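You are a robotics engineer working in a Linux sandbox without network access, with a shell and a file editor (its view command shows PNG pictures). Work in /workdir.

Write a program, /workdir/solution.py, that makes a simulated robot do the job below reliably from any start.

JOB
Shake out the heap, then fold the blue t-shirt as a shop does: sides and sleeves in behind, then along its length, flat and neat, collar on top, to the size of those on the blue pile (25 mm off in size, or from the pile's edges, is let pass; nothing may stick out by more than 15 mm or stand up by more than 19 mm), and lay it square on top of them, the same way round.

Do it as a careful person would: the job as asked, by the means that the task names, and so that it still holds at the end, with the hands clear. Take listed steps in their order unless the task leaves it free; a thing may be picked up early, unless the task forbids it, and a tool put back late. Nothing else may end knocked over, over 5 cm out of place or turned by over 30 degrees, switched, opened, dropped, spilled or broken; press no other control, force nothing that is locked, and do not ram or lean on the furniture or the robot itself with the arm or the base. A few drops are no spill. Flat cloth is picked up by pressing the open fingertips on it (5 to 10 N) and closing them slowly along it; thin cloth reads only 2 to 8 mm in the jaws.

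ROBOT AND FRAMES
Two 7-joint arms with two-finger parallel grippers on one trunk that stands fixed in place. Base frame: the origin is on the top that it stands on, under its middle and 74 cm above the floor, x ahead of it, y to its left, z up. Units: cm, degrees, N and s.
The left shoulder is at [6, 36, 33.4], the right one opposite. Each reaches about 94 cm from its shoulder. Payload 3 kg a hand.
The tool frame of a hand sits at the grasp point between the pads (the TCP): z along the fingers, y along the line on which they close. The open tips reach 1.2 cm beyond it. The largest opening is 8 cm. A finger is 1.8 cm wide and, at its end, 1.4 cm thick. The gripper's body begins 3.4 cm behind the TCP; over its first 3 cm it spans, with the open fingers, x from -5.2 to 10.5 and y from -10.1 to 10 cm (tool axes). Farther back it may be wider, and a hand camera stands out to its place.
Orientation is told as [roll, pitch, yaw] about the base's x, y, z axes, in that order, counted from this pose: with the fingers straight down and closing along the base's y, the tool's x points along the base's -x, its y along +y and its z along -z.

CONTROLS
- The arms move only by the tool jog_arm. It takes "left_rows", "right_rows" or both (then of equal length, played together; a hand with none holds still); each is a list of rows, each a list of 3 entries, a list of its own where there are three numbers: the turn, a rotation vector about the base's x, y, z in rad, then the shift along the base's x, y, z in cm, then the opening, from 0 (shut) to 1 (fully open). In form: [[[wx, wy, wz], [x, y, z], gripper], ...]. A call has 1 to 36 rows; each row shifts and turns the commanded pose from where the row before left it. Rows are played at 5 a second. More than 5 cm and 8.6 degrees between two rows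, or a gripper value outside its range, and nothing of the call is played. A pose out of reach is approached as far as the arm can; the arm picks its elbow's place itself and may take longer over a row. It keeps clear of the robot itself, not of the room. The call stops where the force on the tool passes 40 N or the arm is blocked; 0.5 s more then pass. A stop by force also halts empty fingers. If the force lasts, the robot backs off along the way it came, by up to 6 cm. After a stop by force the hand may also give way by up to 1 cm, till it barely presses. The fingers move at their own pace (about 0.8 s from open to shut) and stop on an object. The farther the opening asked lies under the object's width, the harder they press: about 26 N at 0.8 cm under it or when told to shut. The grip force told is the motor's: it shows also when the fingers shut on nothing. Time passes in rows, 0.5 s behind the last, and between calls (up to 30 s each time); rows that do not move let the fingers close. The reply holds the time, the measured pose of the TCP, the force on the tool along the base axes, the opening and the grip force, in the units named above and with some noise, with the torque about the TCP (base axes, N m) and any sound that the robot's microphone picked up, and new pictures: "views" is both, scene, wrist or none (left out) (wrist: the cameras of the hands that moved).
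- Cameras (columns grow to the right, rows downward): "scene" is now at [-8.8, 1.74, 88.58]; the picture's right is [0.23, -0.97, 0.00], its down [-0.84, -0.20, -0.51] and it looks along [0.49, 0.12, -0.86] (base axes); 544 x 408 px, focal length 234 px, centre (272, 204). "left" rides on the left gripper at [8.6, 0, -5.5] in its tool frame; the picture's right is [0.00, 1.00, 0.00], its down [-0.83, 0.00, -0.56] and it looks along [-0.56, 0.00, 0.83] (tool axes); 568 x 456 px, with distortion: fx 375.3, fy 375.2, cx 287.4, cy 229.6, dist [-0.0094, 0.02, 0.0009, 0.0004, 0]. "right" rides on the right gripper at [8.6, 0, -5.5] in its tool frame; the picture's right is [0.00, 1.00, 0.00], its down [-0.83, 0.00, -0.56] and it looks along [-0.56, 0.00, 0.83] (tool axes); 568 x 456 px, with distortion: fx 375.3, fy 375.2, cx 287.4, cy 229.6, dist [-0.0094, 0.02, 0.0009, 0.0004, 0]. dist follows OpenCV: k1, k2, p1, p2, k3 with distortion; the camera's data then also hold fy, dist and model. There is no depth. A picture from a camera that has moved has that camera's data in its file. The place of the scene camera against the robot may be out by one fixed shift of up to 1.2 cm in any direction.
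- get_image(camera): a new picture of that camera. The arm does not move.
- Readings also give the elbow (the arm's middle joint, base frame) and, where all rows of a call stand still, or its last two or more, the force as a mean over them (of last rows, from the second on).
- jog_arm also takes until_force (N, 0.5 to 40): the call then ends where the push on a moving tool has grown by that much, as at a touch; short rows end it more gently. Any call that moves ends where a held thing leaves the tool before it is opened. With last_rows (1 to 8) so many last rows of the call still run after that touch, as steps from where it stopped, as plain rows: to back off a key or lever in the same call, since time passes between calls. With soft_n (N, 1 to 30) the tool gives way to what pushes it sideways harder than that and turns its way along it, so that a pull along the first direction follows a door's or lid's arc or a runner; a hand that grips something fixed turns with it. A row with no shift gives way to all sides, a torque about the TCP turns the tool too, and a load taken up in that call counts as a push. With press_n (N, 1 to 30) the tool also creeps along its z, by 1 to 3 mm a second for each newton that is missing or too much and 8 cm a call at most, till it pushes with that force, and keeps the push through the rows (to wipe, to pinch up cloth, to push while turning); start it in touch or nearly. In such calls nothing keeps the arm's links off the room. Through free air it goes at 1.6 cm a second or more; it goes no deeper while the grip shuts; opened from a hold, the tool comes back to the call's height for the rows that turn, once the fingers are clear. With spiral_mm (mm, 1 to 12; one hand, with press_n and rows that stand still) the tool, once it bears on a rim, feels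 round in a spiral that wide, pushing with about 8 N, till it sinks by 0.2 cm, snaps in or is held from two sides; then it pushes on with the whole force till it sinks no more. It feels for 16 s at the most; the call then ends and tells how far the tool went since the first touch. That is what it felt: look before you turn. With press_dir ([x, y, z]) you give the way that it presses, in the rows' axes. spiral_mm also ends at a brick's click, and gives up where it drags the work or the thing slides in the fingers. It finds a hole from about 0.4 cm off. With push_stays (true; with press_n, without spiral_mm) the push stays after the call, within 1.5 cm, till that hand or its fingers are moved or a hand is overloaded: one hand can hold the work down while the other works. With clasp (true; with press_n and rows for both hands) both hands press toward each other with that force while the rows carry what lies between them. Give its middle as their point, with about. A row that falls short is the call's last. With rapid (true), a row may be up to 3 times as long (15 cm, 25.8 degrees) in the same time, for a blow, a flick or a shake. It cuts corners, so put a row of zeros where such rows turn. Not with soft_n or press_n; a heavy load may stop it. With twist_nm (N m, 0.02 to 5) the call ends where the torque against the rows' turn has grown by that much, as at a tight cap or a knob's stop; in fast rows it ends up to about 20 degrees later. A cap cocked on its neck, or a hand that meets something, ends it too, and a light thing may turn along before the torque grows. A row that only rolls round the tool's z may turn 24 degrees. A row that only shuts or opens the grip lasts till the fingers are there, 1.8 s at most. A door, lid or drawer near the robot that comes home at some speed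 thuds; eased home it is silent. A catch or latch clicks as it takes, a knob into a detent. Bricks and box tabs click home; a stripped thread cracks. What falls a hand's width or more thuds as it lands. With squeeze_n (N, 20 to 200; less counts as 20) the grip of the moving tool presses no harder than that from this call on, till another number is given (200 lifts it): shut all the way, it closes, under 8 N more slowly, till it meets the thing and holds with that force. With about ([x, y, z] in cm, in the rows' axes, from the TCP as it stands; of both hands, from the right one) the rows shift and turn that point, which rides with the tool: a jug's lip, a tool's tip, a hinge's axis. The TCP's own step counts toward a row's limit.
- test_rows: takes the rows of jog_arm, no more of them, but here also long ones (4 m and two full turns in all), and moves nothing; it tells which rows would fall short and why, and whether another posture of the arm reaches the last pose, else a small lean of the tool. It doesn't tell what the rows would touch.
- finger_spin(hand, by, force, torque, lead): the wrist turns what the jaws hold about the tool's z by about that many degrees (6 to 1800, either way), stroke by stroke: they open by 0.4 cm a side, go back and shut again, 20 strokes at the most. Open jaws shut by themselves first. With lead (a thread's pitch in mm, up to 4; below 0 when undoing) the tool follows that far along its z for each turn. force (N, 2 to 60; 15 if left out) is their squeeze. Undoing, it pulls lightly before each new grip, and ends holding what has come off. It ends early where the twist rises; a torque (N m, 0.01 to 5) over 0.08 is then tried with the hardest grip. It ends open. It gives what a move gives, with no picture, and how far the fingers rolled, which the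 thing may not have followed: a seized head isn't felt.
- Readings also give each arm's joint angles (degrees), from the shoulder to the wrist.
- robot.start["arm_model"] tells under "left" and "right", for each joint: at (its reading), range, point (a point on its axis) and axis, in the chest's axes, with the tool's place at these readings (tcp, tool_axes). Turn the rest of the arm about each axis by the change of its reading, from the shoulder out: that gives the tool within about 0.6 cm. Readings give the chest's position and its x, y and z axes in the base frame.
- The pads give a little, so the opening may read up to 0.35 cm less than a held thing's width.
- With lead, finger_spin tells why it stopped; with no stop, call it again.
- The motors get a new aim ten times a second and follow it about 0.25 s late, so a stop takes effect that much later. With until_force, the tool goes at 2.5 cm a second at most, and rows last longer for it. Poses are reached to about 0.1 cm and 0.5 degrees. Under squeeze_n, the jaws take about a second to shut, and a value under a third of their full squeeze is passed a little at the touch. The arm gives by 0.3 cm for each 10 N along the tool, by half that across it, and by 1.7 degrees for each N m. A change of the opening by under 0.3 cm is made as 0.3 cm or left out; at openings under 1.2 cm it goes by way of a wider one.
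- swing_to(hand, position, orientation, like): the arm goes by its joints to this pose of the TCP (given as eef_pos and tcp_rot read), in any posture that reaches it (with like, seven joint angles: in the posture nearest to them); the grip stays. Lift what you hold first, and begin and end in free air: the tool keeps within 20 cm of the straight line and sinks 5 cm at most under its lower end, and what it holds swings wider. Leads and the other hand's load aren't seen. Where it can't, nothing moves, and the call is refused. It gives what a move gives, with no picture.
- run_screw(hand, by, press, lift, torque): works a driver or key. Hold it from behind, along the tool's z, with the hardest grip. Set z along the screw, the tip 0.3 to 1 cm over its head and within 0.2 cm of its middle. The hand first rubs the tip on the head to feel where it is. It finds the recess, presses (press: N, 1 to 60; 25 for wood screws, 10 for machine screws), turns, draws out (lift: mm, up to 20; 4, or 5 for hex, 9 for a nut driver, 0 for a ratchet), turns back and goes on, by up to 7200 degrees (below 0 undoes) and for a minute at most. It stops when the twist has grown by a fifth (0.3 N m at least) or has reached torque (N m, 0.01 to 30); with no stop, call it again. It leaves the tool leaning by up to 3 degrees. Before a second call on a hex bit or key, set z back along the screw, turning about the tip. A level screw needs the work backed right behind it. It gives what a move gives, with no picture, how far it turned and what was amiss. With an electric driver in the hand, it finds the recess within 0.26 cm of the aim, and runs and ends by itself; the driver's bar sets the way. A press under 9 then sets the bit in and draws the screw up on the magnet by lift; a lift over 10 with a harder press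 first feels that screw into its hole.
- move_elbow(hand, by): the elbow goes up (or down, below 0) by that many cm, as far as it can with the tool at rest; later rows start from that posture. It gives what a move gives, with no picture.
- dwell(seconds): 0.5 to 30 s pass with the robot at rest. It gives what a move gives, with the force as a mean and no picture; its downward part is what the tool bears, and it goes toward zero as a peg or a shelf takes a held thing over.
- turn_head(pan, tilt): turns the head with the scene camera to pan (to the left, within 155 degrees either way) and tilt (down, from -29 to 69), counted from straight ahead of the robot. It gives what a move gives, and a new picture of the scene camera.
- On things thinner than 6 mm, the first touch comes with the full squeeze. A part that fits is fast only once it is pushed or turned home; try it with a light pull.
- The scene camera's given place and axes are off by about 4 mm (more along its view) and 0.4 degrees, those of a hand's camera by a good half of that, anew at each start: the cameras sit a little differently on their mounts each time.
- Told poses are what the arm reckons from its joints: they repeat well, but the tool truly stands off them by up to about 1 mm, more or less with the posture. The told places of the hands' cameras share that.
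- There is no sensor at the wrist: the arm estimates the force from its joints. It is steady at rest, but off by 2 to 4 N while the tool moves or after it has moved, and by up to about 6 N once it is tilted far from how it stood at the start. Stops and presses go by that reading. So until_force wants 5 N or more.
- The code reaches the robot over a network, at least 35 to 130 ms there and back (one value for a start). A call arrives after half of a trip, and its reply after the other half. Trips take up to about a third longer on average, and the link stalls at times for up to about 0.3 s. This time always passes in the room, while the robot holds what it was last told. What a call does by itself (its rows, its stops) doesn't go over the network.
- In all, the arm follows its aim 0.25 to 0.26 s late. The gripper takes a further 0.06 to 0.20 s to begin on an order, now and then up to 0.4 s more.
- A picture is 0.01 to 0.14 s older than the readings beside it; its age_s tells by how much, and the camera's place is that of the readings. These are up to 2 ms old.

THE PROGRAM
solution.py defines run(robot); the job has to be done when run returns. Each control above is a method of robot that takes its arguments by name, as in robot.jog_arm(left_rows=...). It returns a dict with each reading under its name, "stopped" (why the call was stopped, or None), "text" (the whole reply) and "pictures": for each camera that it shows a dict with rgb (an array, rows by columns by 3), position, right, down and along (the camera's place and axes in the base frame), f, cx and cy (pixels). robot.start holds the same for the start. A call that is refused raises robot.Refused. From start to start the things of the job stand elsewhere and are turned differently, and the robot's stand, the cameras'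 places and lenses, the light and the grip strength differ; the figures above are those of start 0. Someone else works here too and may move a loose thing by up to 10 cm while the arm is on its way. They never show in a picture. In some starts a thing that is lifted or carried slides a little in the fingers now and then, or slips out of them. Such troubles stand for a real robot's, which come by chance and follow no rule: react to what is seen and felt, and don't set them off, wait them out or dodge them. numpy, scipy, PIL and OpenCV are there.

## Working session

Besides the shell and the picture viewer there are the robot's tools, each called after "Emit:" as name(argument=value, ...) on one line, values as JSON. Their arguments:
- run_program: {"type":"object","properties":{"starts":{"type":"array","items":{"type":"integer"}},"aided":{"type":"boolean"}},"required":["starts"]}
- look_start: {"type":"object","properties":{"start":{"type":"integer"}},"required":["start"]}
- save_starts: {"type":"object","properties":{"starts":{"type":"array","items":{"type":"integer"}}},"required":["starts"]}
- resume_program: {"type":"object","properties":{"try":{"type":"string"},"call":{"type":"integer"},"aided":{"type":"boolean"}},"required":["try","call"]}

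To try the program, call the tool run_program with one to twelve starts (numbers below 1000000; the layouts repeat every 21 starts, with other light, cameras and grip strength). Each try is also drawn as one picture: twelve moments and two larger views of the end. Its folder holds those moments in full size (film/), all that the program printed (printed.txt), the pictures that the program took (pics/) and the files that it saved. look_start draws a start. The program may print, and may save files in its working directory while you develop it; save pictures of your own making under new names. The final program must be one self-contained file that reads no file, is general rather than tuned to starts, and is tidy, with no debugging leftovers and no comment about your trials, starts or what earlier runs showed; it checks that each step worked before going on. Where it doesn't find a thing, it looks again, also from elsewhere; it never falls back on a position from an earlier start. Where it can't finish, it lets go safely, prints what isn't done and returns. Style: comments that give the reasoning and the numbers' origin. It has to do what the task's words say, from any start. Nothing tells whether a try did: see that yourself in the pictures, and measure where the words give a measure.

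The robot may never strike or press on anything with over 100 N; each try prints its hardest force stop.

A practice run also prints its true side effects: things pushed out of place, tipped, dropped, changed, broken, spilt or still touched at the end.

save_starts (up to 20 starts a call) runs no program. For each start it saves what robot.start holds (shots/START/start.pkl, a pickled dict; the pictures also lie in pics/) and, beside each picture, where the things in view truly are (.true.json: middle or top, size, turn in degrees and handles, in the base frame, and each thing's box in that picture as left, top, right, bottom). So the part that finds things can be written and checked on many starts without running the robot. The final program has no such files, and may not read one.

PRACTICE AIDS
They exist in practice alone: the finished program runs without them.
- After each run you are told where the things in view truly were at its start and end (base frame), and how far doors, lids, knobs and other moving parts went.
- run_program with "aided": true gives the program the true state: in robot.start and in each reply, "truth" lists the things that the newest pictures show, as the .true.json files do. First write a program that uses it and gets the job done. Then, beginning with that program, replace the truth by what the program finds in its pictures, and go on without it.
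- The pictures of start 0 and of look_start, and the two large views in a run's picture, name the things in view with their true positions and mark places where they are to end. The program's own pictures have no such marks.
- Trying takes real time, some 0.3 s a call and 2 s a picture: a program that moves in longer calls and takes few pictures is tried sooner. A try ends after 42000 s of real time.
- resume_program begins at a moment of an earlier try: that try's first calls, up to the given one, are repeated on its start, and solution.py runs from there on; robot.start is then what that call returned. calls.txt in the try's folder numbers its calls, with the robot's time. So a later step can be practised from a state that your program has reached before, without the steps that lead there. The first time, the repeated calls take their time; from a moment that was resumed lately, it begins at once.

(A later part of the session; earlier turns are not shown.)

```bash
cd /workdir && ls && wc -l src/*.py && cat src/a_robot.py
```

```text
armstart.py
core.py
dry7.py
dry8.py
exp3.py
exp4.py
exp5.py
exp6.py
exp7.py
exp8.py
hang.py
holds.py
hv.py
kin.py
lg
lib0.py
lib1.py
lib2.py
lib3.py
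lib4.py
log.txt
lp.py
mk
mock.py
montage.py
ov.py
ov2.py
ov3.py
picks.py
pics
pile.py
pile2.py
pk.py
res1.py
res2.py
runs
shots
solution.py
src
src_017
src_018
start0
stereo.py
t
util.py
  375 src/a_robot.py
  112 src/b_see.py
  169 src/c_pile.py
  415 src/d_cloth.py
   69 src/shim.py
 1140 total
"""Shake out a t-shirt, fold it as a shop does and lay it on the pile.

1. Shake out: the hands pass the shirt from corner to corner, shaking it each time, till they
   hold it by one side (sleeve in the right hand, hem in the left) with the print toward the robot.
2. Sides in: it is laid face up, lifted by the line on which that side folds, and laid again in
   an S, which puts both sides and sleeves behind. That leaves a strip across the table.
3. Along its length: the strip is lifted by its middle and the hem half drawn under the collar half.
4. Onto the pile: a folded shirt keeps its shape only while two hands draw it over a surface, and
   the right hand cannot do that where the pile stands. So the pile is slid on its board to the
   shirt, the shirt is drawn up onto it, and the pile is slid back to its place.
Each step is checked in a picture; a poor result is shaken out and folded again.

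Units are cm, degrees and N, in the base frame.
"""
import cv2
import numpy as np
from scipy import ndimage as ndi
from scipy.spatial.transform import Rotation

HANDS = ('left', 'right')
SIDE = {'left': 1, 'right': -1}
OTHER = {'left': 'right', 'right': 'left'}
FAST = dict(rapid=True, step=9, turn=16)  # for empty hands: about 60 % of the longest rapid row


class Failed(Exception):
    """A step did not leave what the next one needs."""


def both(f):
    return {h: f(h) for h in HANDS}


# ---------------------------------------------------------------- geometry

DOWN = np.diag([-1., 1., -1.])  # the tool's axes at roll, pitch and yaw 0


def unit(angle):
    return np.array([np.cos(np.radians(angle)), np.sin(np.radians(angle))])


def heading(d):
    return np.degrees(np.arctan2(d[1], d[0]))


def nearest_angle(angle, wanted, period):
    return (angle - wanted + period / 2) % period - period / 2 + wanted


def rotation(vector):
    return cv2.Rodrigues(np.asarray(vector, float))[0]


def rotation_vector(R):
    return cv2.Rodrigues(R)[0].ravel()


def tool(yaw, lean_x=0, lean_y=0):
    """Tool axes: fingers down and turned by yaw, then leant so that they point toward +x and +y."""
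    return rotation(np.radians([lean_y, -lean_x, 0])) @ rotation([0, 0, np.radians(yaw)]) @ DOWN


def tool_angles(R):
    """The arguments of tool() that give R."""
    lean = unit(heading(R[:, 2])) * np.degrees(np.arccos(np.clip(-R[2, 2], -1, 1)))
    return np.r_[-heading((tool(0, *lean).T @ R)[:, 0]), lean]


def across(hand, lean_x=0, lean_in=0):
    """Fingers that close along x, across an edge stretched between the hands; camera outward."""
    return tool(-SIDE[hand] * 90, lean_x, -SIDE[hand] * lean_in)


class Rect:
    """A rectangle on the table. u runs from its collar end to its other end, v to the left of u."""

    def __init__(self, centre, angle, length=0.0, width=0.0):
        self.centre, self.angle = np.array(centre, float), angle
        self.length, self.width = length, width
        self.u, self.v = unit(angle), unit(angle + 90)

    @staticmethod
    def around(points, angle):
        """The smallest one round the points, with u within 45 degrees of that angle."""
        axes = Rect((0, 0), nearest_angle(cv2.minAreaRect(points.astype(np.float32))[2], angle, 90))
        q = axes.local(points)
        return Rect(axes.at(*(q.min(0) + q.max(0)) / 2), axes.angle, *np.ptp(q, axis=0))

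    def at(self, along, aside):
        return self.centre + self.u * along + self.v * aside

    def local(self, points):
        return (points - self.centre) @ np.c_[self.u, self.v]

    def outside(self, points):
        """How far each point lies beyond the edges (below 0: inside)."""
        return (np.abs(self.local(points)) - [self.length / 2, self.width / 2]).max(-1)

    def moved(self, centre, angle):
        return Rect(centre, angle, self.length, self.width)


# ---------------------------------------------------------------- the arms

class Arm:
    """An arm's kinematics. The robot does not keep its elbows off the walls, so each path is
    followed on this model before it is played."""

    UPPER, FORE = 32.7, 39.3  # shoulder to elbow and elbow to wrist, as arm_model has them
    HAND, OFFSET = 21.0, 8.8  # the wrist lies this far behind the TCP and beside the tool's axis

    def __init__(self, start, hand):
        model, chest = start['arm_model'][hand], np.array(start['chest position'])
        self.side = SIDE[hand]
        self.at, self.range = np.array(model['at']), np.array(model['range'])
        self.points = np.array(model['point']) + chest
        self.axes = np.array(model['axis']) / np.linalg.norm(model['axis'], axis=1)[:, None]
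        self.tcp, self.tool = np.array(model['tcp']) + chest, np.array(model['tool_axes']).T
        self.shoulder = self.points[1]

    def forward(self, q):
        """TCP, tool axes, and the joints' points and axes at these joint angles."""
        R, t, points, axes = np.eye(3), np.zeros(3), np.empty((7, 3)), np.empty((7, 3))
        for i, angle in enumerate(np.radians(q - self.at)):
            points[i], axes[i] = R @ self.points[i] + t, R @ self.axes[i]
            turn = rotation(axes[i] * angle)
            R, t = turn @ R, turn @ (t - points[i]) + points[i]
        return R @ self.tcp + t, R @ self.tool, points, axes

    def step(self, q, p, R, swivel=0.0):
        """A damped least-squares step toward a pose, swinging the elbow by swivel on the way.
        Gives the new angles, and the joints' points and the pose's error before the step."""
        tcp, axes_now, points, axes = self.forward(q)
        error = np.r_[(p - tcp) / 100, 0.3 * rotation_vector(R @ axes_now.T)]  # 1 rad counts as 0.3 m
        r = (tcp - points) / 100
        speed = axes[:, [1, 2, 0]] * r[:, [2, 0, 1]] - axes[:, [2, 0, 1]] * r[:, [1, 2, 0]]
        J = np.vstack([speed.T, 0.3 * axes.T])
        d = J.T @ np.linalg.solve(J @ J.T + (1e-4 + error @ error / 2) * np.eye(6), error)
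        if swivel:
            free = np.linalg.svd(J)[2][-1]
            elbow = np.cross(axes[:3], points[3] - points[:3]).T @ free[:3]
            sense = np.sign(elbow @ np.cross(points[4] - points[0], points[3] - points[0]))
            d += free * np.radians(swivel) * sense
        d *= min(1, 0.3 / (np.abs(d).max() + 1e-9))
        return np.clip(q + np.degrees(d), *self.range.T), points, 100 * np.linalg.norm(error)

    @staticmethod
    def swivel(points):
        """The elbow's angle from the top of its circle round the line from shoulder to wrist."""
        line = (points[4] - points[0]) / np.linalg.norm(points[4] - points[0])
        level, elbow = np.cross([0, 0, 1], line), points[3] - points[0]
        return np.degrees(np.arctan2(elbow @ level, elbow @ np.cross(line, level)))

    def room(self, q, points, walls_only=False):
        """What is left, in cm, before the elbow or wrist meets the wall behind, the wall on the
        right or the head's post (the links' thickness is allowed for); also, scaled to match,
        before a joint's limit, a low elbow, or a twisted upper arm that stands nearly upright,
        from where the shoulder may spin round."""
        elbow = points[3]
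        walls = min(elbow[0] + 11, elbow[1] + 40, points[4:, 1].min() + 46, np.hypot(*elbow[:2]) - 18)
        if walls_only:
            return walls
        joints = np.minimum(q - self.range[:, 0], self.range[:, 1] - q).min()
        return min(walls, (joints - 2) / 2, (60 - abs(self.swivel(points))) / 5, (40 + abs(q[1]) - abs(q[2])) / 5)

    def follow(self, q, poses, walls_only=False):
        """How many of the poses the arm passes with room to spare, and the least room on the way."""
        least = 99
        needed = min(-2 if walls_only else 0, self.room(q, self.forward(q)[2], walls_only) - 0.3)
        for n, (p, R, _) in enumerate(poses):
            for _ in range(4):
                q, points, error = self.step(q, p, R)
            room = self.room(q, points, walls_only)
            if room < needed or (error > 1.5 and not walls_only):
                return n, least
            least = min(least, room)
        return len(poses), least

    def rise(self, reach):
        """The upper arm's angle over the level (rad), elbow up, with the wrist at shoulder + reach."""
        d = np.linalg.norm(reach, axis=-1)
        cosine = (self.UPPER ** 2 + d * d - self.FORE ** 2) / (2 * self.UPPER * d)
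        return np.arcsin(reach[..., 2] / d) + np.arccos(np.clip(cosine, -1, 1))

    def postures(self, q):
        """Other joint angles for the same pose: elbow up, then swung ever farther to each side."""
        p, R, points, _ = self.forward(q)
        reach = points[4] - points[0]
        upright = q
        for roll in (0, 60, -60):
            # The elbow sits 14.6 degrees off the upper arm's axis.
            k = [-self.side * heading(reach), 90 - 14.6 - np.degrees(self.rise(reach)), 0, q[3], 0, 60, q[6] + roll]
            k = np.clip(k, *self.range.T)
            for _ in range(25):
                k, _, error = self.step(k, p, R)
            if error < 0.05:
                upright = k
                break
        for steps in (0, 2, -2, 4, -4, 6, -6):
            k = upright
            for swivel in [8 * np.sign(steps)] * abs(steps) + [0] * 3:
                k = self.step(k, p, R, swivel)[0]
            yield k

    def eased(self, p, R, axis=None, roomy=False):
        """R, leant (about axis, or toward the shoulder) by the least that keeps the wrist 27 to
        67 cm from the shoulder, where the arm is neither folded up nor stretched out, and the
        elbow off the walls. Roomy: a little more, where that takes the wrist out to 31 cm."""
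        level = np.r_[unit(heading(p - self.shoulder) - 90), 0]
        axis = level if axis is None else axis
        leans, z = np.radians(np.arange(-70, 71, 2.0))[:, None], R[:, 2]
        z = z * np.cos(leans) + np.cross(axis, z) * np.sin(leans) + axis * (axis @ z) * (1 - np.cos(leans))
        beside = np.cross(level, z)
        beside /= np.linalg.norm(beside, axis=1)[:, None]
        reach = p - self.HAND * z - self.OFFSET * beside - self.shoulder
        d = np.linalg.norm(reach, axis=1)
        outward = reach[:, :2] / np.linalg.norm(reach[:, :2], axis=1)[:, None]
        elbow = self.shoulder[:2] + self.UPPER * np.cos(self.rise(reach))[:, None] * outward
        lack = np.maximum.reduce([d - 67, 27 - d, -8 - elbow[:, 0], -41 - elbow[:, 1], 0 * d])
        lack += 0.05 * roomy * np.maximum(31 - d, 0)
        return rotation(axis * leans[np.argmin(lack + 0.5 * np.abs(leans[:, 0])), 0]) @ R

    def wound(self, p, yaw):
        """That yaw, give or take full turns, as the last joint's range allows it at p. The range's
        middle is 45 degrees off the line from the shoulder."""
        return nearest_angle(yaw, heading(p - self.shoulder) - 45 * self.side, 360)


class Bot:
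    """The robot, moved along waypoints (position, tool axes, opening; None keeps what is),
    and what it knows of the job."""

    def __init__(self, robot):
        self.robot, self.state = robot, robot.start
        self.arm = both(lambda h: Arm(robot.start, h))
        self.grip = both(lambda h: 1.0)
        self.pile = None  # where the pile is
        self.home = None  # where it belongs, while it is away from there
        self.flaws = None  # on the last attempt: what is amiss, in place of starting over

    def call(self, name, **arguments):
        try:
            self.state = getattr(self.robot, name)(**arguments)
        except self.robot.Refused as why:
            raise Failed(f'{name} was refused: {why}')
        return self.state

    def pos(self, hand):
        return np.array(self.state[hand + '_eef_pos'], float)

    def rot(self, hand):
        return Rotation.from_euler('xyz', self.state[hand + '_tcp_rot'], degrees=True).as_matrix() @ DOWN

    def joints(self, hand):
        return np.array(self.state[hand + '_joint angles'], float)

    def holds(self, hand):
        """Cloth reads 2 mm or more in the jaws, nothing reads about 0."""
        return self.grip[hand] == 0 and self.state[hand + '_opening'] > 0.12

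    def check_hold(self, hands=HANDS):
        for h in hands:
            if not self.holds(h):
                raise Failed(f'the {h} hand has no cloth')

    def require(self, ok, flaw):
        if not ok and self.flaws is None:
            raise Failed(flaw)
        if not ok:
            self.flaws.append(flaw)

    def path(self, ways, step=4.8, turn=8.4, ease=True):
        """The waypoints cut into rows' poses, equally many for each hand. With ease, the tool
        may lean where the arm needs it."""
        poses = {h: [] for h in ways}
        now = {h: (self.pos(h), self.rot(h), self.grip[h]) for h in ways}
        for waypoints in zip(*ways.values()):
            goal, angles, swing, rows = {}, {}, {}, 1
            for h, waypoint in zip(ways, waypoints):
                arm = self.arm[h]
                p, R, grip = (old if new is None else new for new, old in zip(waypoint, now[h]))
                p = np.array(p, float)
                R = arm.eased(p, R) if ease and waypoint[1] is not None else R
                goal[h], angles[h] = (p, R, grip), tool_angles(now[h][1])
                swing[h] = tool_angles(R) - angles[h]
                swing[h][0] = nearest_angle(swing[h][0], 0, 360)
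                if abs(swing[h][0]) > 90:  # a big turn goes the way round that the wrist can
                    swing[h][0] = arm.wound(p, angles[h][0] + swing[h][0]) - arm.wound(now[h][0], angles[h][0])
                rows = max(rows, np.linalg.norm(p - now[h][0]) / step, 1.04 * np.linalg.norm(swing[h]) / turn)
            for t in np.linspace(0, 1, int(np.ceil(rows)) + 1)[1:]:
                for h in ways:
                    p, R = now[h][0] + (goal[h][0] - now[h][0]) * t, tool(*(angles[h] + swing[h] * t))
                    poses[h].append((p, self.arm[h].eased(p, R) if ease and t < 1 else R, goal[h][2]))
            now = goal
        return poses

    def posture(self, hand, poses, spare=0):
        """Give the arm the posture in which it gets farthest along the poses, and tell how many
        of them to play next. The posture is changed only well above the table."""
        arm, q = self.arm[hand], self.joints(hand)
        n, room = arm.follow(q, poses)
        high, empty = self.pos(hand)[2] > 12, self.grip[hand] > 0
        twisted = empty and (abs(q[2]) > 45 or abs(arm.swivel(arm.forward(q)[2])) > 30)
        if high and (n < len(poses) or twisted or (spare and room < spare)):
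            best, score = q, n + min(room, 3) / 10 - 0.5 * twisted
            for k in arm.postures(q):
                strays = np.linalg.norm(arm.forward((q + k) / 2)[0] - self.pos(hand))
                if arm.room(k, arm.forward(k)[2]) < 0 or (strays > 4 and not empty):
                    continue
                passed, room = arm.follow(k, poses)
                if passed + min(room, 3) / 10 > score + 0.05 and (passed == len(poses) or n < 4):
                    best, score = k, passed + min(room, 3) / 10
                if score >= len(poses) + 0.25:
                    break
            if best is not q and self.swing(hand, self.state, best):
                n = arm.follow(self.joints(hand), poses)[0]
        if n < len(poses) and (n < 4 or not high):  # the robot copes with its own limits
            n = arm.follow(self.joints(hand), poses, walls_only=True)[0]
        return n if n == len(poses) else max(n - 1, min(n, 1))

    def swing(self, hand, readings, joints):
        try:
            self.call('swing_to', hand=hand, position=list(readings[hand + '_eef_pos']),
                      orientation=list(readings[hand + '_tcp_rot']), like=[float(a) for a in joints])
        except Failed:
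            return False
        return True

    def prepare(self, ease=True, **ways):
        """Choose the postures now for a path on which they cannot be changed."""
        for hand, poses in self.path(ways, ease=ease).items():
            self.posture(hand, poses, spare=1.0)

    def move(self, left=None, right=None, step=4.8, turn=8.4, ease=True, views='none', touch=False,
             exact=True, **options):
        """Go along the waypoints, by at most step and turn a row. Tells whether the move was
        stopped, which is a failure unless a touch was expected."""
        ways = {h: w if isinstance(w, list) else [w] for h, w in zip(HANDS, (left, right)) if w is not None}
        poses = self.path(ways, step, turn, ease)
        goal = {h: poses[h][-1][0] for h in ways}
        longest = np.array([0.149, 4.99]) * (3 if options.get('rapid') else 1)  # a row's limits
        while True:
            n = min(36, *(self.posture(h, poses[h]) for h in ways))
            if n == 0:
                raise Failed('there is no room for the arm')
            rows = {h + '_rows': [] for h in ways}
            for h in ways:
                p, R = self.pos(h), self.rot(h)
                for to_p, to_R, self.grip[h] in poses[h][:n]:
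                    w, d = (v * min(1, most / (np.linalg.norm(v) + 1e-9))
                            for v, most in zip((rotation_vector(to_R @ R.T), to_p - p), longest))
                    rows[h + '_rows'].append([w.tolist(), d.tolist(), float(self.grip[h])])
                    p, R = p + d, rotation(w) @ R
                poses[h] = poses[h][n:]
            done = not any(poses.values())
            stopped = self.call('jog_arm', views=views if done or touch else 'none', **rows, **options)['stopped']
            if stopped and touch:
                return True
            if stopped:
                self.check_hold([h for h in ways if self.grip[h] == 0])
                raise Failed(stopped)
            if done:
                break
        if exact and any(np.linalg.norm(self.pos(h) - goal[h]) > 3 for h in ways):
            raise Failed('a hand did not get where it was sent')
        return False

    def jog(self, hands, shifts, **options):
        """The same plain rows for each of these hands, with the fingers shut."""
        self.grip.update({h: 0.0 for h in hands})
        rows = [[[0, 0, 0], [0, 0, z], 0] for z in shifts]
        return self.call('jog_arm', **{h + '_rows': rows for h in hands}, **options)
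```

```bash
cd /workdir && cat src/b_see.py src/c_pile.py
```

```text
# ---------------------------------------------------------------- seeing

CELL = 0.25  # of the map into which pictures are laid; about two pixels of a hand's camera
MAP = np.stack(np.meshgrid(np.arange(70, -10, -CELL), np.arange(100, -55, -CELL), indexing='ij'), -1)
PILE_TOP = 4.7  # a board of 0.8 and two folded shirts of about 2
STACK_TOP = 6.5  # where the outline is widest once the third shirt lies on them
ASIDE = ([50, -38, 26], across('right', -10), 1)  # the right hand, out of the left camera's view


def seen_at(picture, mask, points):
    """The picture's mask at the places where these points show in it."""
    d = points - np.asarray(picture['position'])
    depth = np.maximum(d @ picture['along'], 1e-3)
    x, y = d @ picture['right'] / depth, d @ picture['down'] / depth
    if 'dist' in picture:
        k1, k2, p1, p2, k3 = picture['dist']
        r2 = np.minimum(x * x + y * y, 2.0)
        gain = 1 + k1 * r2 + k2 * r2 ** 2 + k3 * r2 ** 3
        x, y = (x * gain + 2 * p1 * x * y + p2 * (r2 + 2 * x * x),
                y * gain + p1 * (r2 + 2 * y * y) + 2 * p2 * x * y)
    column = picture['cx'] + picture['f'] * x
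    row = picture['cy'] + picture.get('fy', picture['f']) * y
    return cv2.remap(*(a.astype(np.float32) for a in (mask, column, row)), cv2.INTER_LINEAR) > 0.5


def cloth_and_ink(picture, points):
    """Which points show blue cloth, and which of them show its print. Blueness is a ratio of
    colours, which shade does not change, taken against the picture's least blue parts, which
    takes out the camera's colour cast; the cloth lies about 0.6 above them."""
    log = np.log(cv2.GaussianBlur(picture['rgb'].astype(np.float32), (0, 0), 0.8) + 8)
    blueness = log[..., 2] - (log[..., 0] + log[..., 1]) / 2
    blue = blueness > np.median(blueness[blueness < np.percentile(blueness, 5) + 0.35]) + 0.3
    cloth = seen_at(picture, ndi.binary_fill_holes(ndi.binary_closing(blue, iterations=2) | blue), points)
    return cloth, ndi.binary_erosion(cloth, iterations=4) & ~seen_at(picture, blue, points)


def pieces(mask, least):
    """The mask's connected parts of more than so many cells, largest first."""
    labels, count = ndi.label(mask)
    sizes = np.bincount(labels.ravel(), minlength=count + 1)
    return [labels == k for k in 1 + np.argsort(-sizes[1:]) if sizes[k] > least]


class View:
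    """A picture laid onto the level plane at height z, as seen from above."""

    def __init__(self, picture, z):
        self.camera, self.z = np.asarray(picture['position']), z
        self.cloth, self.ink = cloth_and_ink(picture, np.dstack([MAP, np.full(MAP.shape[:2], z)]))

    def things(self, pile=None):
        """The blue things of over 30 square cm, apart from what the pile covers."""
        cloth = self.cloth
        for z in (0, PILE_TOP) if pile else ():
            scale = (self.camera[2] - z) / (self.camera[2] - self.z)
            cloth = cloth & (pile.outside(self.camera[:2] + (MAP - self.camera[:2]) * scale) > 2)
        return pieces(ndi.binary_opening(cloth, iterations=2), 30 / CELL ** 2)

    def shirt(self, pile):
        """The loose shirt's points, and those of each line of its print (the lines run along x)."""
        things = self.things(pile)
        if not things:
            raise Failed('the shirt is not in view')
        ink = self.ink & things[0]
        lines = [MAP[line & ink] for line in pieces(ndi.binary_dilation(ink, np.ones((7, 1))), 40)]
        return MAP[things[0]], [line for line in lines if len(line) > 15]


def look(bot, at, z):
    """Look straight down on a place with the left hand's camera, which is set 34 degrees off the
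    fingers. They hide the far side, so the hand stands a little beyond the place."""
    bot.move(left=([at[0] + 9, at[1], 45], tool(0, -34), 1), right=ASIDE, views='wrist', exact=False, **FAST)
    return View(bot.state['pictures']['left'], z)


def survey(bot, z):
    """Look down from high enough to see all 68 cm of the shirt lying across the table."""
    bot.move(left=[([48, 20, 30], across('left', -10), 1), ([43, 0, 51], tool(-3, -28, -7), 1)],
             right=[([50, -33, 22], *ASIDE[1:]), ASIDE], views='wrist', **FAST)
    return View(bot.state['pictures']['left'], z)


def corner(points, toward):
    """Where to pinch the corner that reaches farthest that way, and the way it points.
    2.2 cm in from the tip leaves room for the cloth to slide a little in the fingers."""
    tip = points[np.argmax(points @ toward)]
    way = heading(tip - points[np.linalg.norm(points - tip, axis=1) < 6.5].mean(0))
    return tip - 2.2 * unit(way), way


def extent(points, axis, value):
    """The least and the greatest other coordinate of the points that have this one."""
    line = points[np.abs(points[:, axis] - value) < 0.6, 1 - axis]
    if not len(line):
        raise Failed('the shirt does not lie as it should')
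    return np.array([line.min(), line.max()])


def hanging_outline(bot):
    """From the scene picture, at each hundredth of the way from the left hand to the right: how
    far below the hands the cloth ends. Also the share of it that shows print."""
    left, right = bot.pos('left'), bot.pos('right')
    drop = np.arange(0, 80, 0.5)[:, None]
    points = left + (right - left) * np.linspace(0, 1, 101)[None, :, None] - drop[..., None] * [0, 0, 1]
    cloth, ink = cloth_and_ink(bot.state['pictures']['scene'], points)
    parts = pieces(cloth & (points[..., 2] > -3), 100)
    if not parts:
        raise Failed('nothing is seen hanging from the hands')
    cloth = parts[0]
    return np.where(cloth, drop, 0).max(0), ink[cloth].mean()


# ---------------------------------------------------------------- the pile

def find_pile(bot):
    """The pile is the blue thing that fills its rectangle. Look closely at what the head sees,
    then along the table."""
    seen = View(bot.state['pictures']['scene'], PILE_TOP).things()
    places = sorted((MAP[thing].mean(0) for thing in seen), key=lambda p: -p[1])
    for x, y in places + [(36, y) for y in (60, 35, 10, -15)]:
        at = np.array([np.clip(x, 30, 42), y])
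        view = look(bot, at, PILE_TOP)
        for thing in view.things():
            pile = Rect.around(MAP[thing], 0)
            full = thing.sum() * CELL ** 2 > 0.88 * pile.length * pile.width  # the collar's notch is 5 %
            whole = np.linalg.norm(pile.centre - at) < 14 and 22 < pile.width < pile.length < 42
            ink = pile.local(MAP[thing & view.ink])
            if full and whole and len(ink):
                if np.median(ink[:, 0]) < 0:  # the print lies in the half away from the collar
                    raise Failed('the pile lies with its collars away from the robot')
                return pile
    raise Failed('the pile was not found')


def fit_outline(cloth, guess):
    """The pile's pose within 12 cm and 30 degrees of the guess that lays its three straight edges
    on the cloth's outline, and the misfit from 0 to 1. The errors are capped, so cloth that
    touches the pile or a hidden stretch of edge does not draw the fit aside."""
    depth = (ndi.distance_transform_edt(cloth) - ndi.distance_transform_edt(~cloth)) * CELL
    a, b = guess.length / 2, guess.width / 2
    edge = [(x, y) for x in np.linspace(6 - a, a - 1, 14) for y in (-b, b)]
    edge += [(a, y) for y in np.linspace(1 - b, b - 1, 14)]
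    inner = [(x, y) for x in np.linspace(6 - a, a - 2, 4) for y in np.linspace(2 - b, b - 2, 4)]
    x, y = np.array(edge + inner).T
    best = np.r_[guess.centre, guess.angle]
    for reach, cap in ((12, 3), (2, 1.5), (0.5, 0.8)):
        steps = np.linspace(-reach, reach, 13)
        poses = best + np.stack(np.meshgrid(steps, steps, 2.5 * steps), -1).reshape(-1, 3)
        cos, sin = unit(poses[:, 2:])
        places = np.array([poses[:, :1] + cos * x - sin * y, poses[:, 1:2] + sin * x + cos * y])
        error = ndi.map_coordinates(depth, (MAP[0, 0, :, None, None] - places) / CELL, order=1, mode='nearest')
        error[:, len(edge):] = np.minimum(error[:, len(edge):], 0)
        misfit = np.minimum(np.abs(error), cap).mean(1) / cap
        best = poses[misfit.argmin()]
    return guess.moved(best[:2], best[2]), misfit.min()


def see_pile(bot, z):
    """Measure where the pile is now; look from other places if its outline does not fit."""
    fits = []
    for shift in ((0, 0), (0, 12), (0, -12)):
        fits.append(fit_outline(look(bot, bot.pile.centre + shift, z).cloth, bot.pile))
        bot.pile, misfit = min(fits, key=lambda fit: fit[1])
        if misfit < 0.5:
            return
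    if misfit > 0.65:
        raise Failed('the pile is not where it should be')


COLLAR_END, RIGHT_SIDE, FOLD_END, LEFT_SIDE = 0, 90, 180, -90  # the way a push on it goes, from u


def push(bot, goal, face):
    """Slide the pile toward a pose with the left hand's open fingers flat against one face.
    A sliding plate turns by spot * way / r^2 when pushed at that spot beside its middle, with
    r^2 = 132 the square of the mean distance of its underside from the middle. Pushed there, it
    stays against both fingers and follows the hand."""
    pile = bot.pile
    half, other = pile.length / 2 - 0.5, pile.width / 2  # the collar's tips are not the pile's end
    if face in (LEFT_SIDE, RIGHT_SIDE):
        half, other = other, half
    outermost = 0.5 * other  # both fingers, 5.4 cm to each side, must meet the board
    turn = goal.angle - pile.angle
    ahead, aside = Rect(pile.centre, pile.angle + face + turn / 2).local(goal.centre)
    if ahead < 0.5:
        raise Failed('the pile cannot be pushed there')
    aside = np.clip(aside, -ahead / 4, ahead / 4)  # more of a slant, and the fingers would slide
    most = (outermost + 2) * ahead  # the push may act 2 cm off the middle between the fingers
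    turn = np.clip(turn, *np.degrees((np.array([-most, most]) - half * aside) / 132))
    spot = np.clip(-(132 * np.radians(turn) + half * aside) / ahead, -outermost, outermost)

    def pushed(t):
        centre = Rect(pile.centre, pile.angle + face + turn * t / 2).at(ahead * t, aside * t)
        return Rect(centre, pile.angle + face + turn * t)

    def hand(t, gap, z):
        # Leant by 38 degrees, the gripper's body stays off the shirts; its fingertips then stand
        # 2 cm ahead of the TCP and, at z = 1.7, low enough to bear on the board.
        at = pushed(t)
        return np.r_[at.at(-half - gap - 2.05, spot), z], tool(at.angle - 182, *38 * at.u), 1

    down, slide = hand(0, 2.5, 1.7), [hand(t, 0, 1.7) for t in np.linspace(0, 1, 7)]
    away = [hand(1, 2.5, 2), hand(1, 3.5, 9), hand(1, 3.5, 17)]
    for (p, _, _), x in zip(away, (0, 38, 43)):  # rising nearer to the shoulder would fold the arm up
        p[0] = max(p[0], x)
    bot.move(left=hand(0, 2.5, 17), ease=False, **FAST)
    bot.prepare(ease=False, left=[down] + slide + away)
    bot.move(left=hand(0, 2.5, 9), ease=False)
    if bot.move(left=down, ease=False, step=1, touch=True, until_force=10):
        raise Failed('something lies where the fingers should go down')
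    bot.pile = pile.moved(pushed(0.5).centre, pile.angle + turn / 2)  # the best guess if it is cut short
    bot.move(left=slide, ease=False, step=1.5)
    bot.pile = pile.moved(pushed(1).centre, pile.angle + turn)
    bot.move(left=away, ease=False)


def steer(bot, next_push, z):
    """Push and look, till next_push(pile) asks for no more."""
    for _ in range(8):
        order = next_push(bot.pile)
        if order is None:
            return
        try:
            push(bot, *order)
        except Failed as why:
            print('A push went wrong:', why)
            withdraw(bot)
        see_pile(bot, z)
    raise Failed('the pile could not be brought to its place')


def turning_push(pile, face, angle):
    """The shortest push on that face that turns the pile to this angle: about 1 cm for each
    5 degrees, slanted to help the turn."""
    turn = angle - pile.angle
    way = Rect(pile.centre, pile.angle + face + turn / 2)
    return pile.moved(way.at(abs(turn) / 5, -turn / 22), angle), face


def fetch_pile(bot, packet):
    """Bring the pile in line with the folded shirt, collar end toward it. The gap of 9 cm leaves
    room for the hands, and for the shirt's lower half to straighten before it meets the pile."""
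    see_pile(bot, PILE_TOP)
    bot.home = bot.pile
    goal = bot.pile.moved(packet.at((packet.length + bot.pile.length) / 2 + 9, 0), 90)

    def next_push(pile):
        if pile.angle < 45 and pile.centre[1] > 30:
            # Far enough out and in for its corners to pass the left arm's foot as it turns.
            return pile.moved((45, 24), 18), LEFT_SIDE
        if pile.angle < 65:
            return turning_push(pile, RIGHT_SIDE, 88)
        if pile.centre[1] > goal.centre[1] + 2.5:
            return goal, FOLD_END

    steer(bot, next_push, PILE_TOP)


def return_pile(bot, z):
    """Slide the pile back to within 2 cm and 8 degrees of where it stood."""
    home = bot.home
    # The turn is to end about 7 cm to the right of home, since the last push aims best over such
    # a way; past y = 60 the hand could not get behind the pile for it.
    x, y = home.centre + [0.5, -7] - turning_push(home.moved((0, 0), 88), FOLD_END, home.angle)[0].centre
    staging = home.moved((x, min(y, 60)), 88)

    def next_push(pile):
        if pile.angle > home.angle + 40:
            if pile.angle > 65 and pile.centre[1] < staging.centre[1] - 8:
                return staging, COLLAR_END
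            return turning_push(pile, FOLD_END, home.angle)
        along, aside = pile.local(home.centre)
        if abs(aside) > max(1.5, -along):
            return home, RIGHT_SIDE if aside > 0 else LEFT_SIDE
        if along < -1.5:
            return home, FOLD_END

    steer(bot, next_push, z)
    bot.home = None
```

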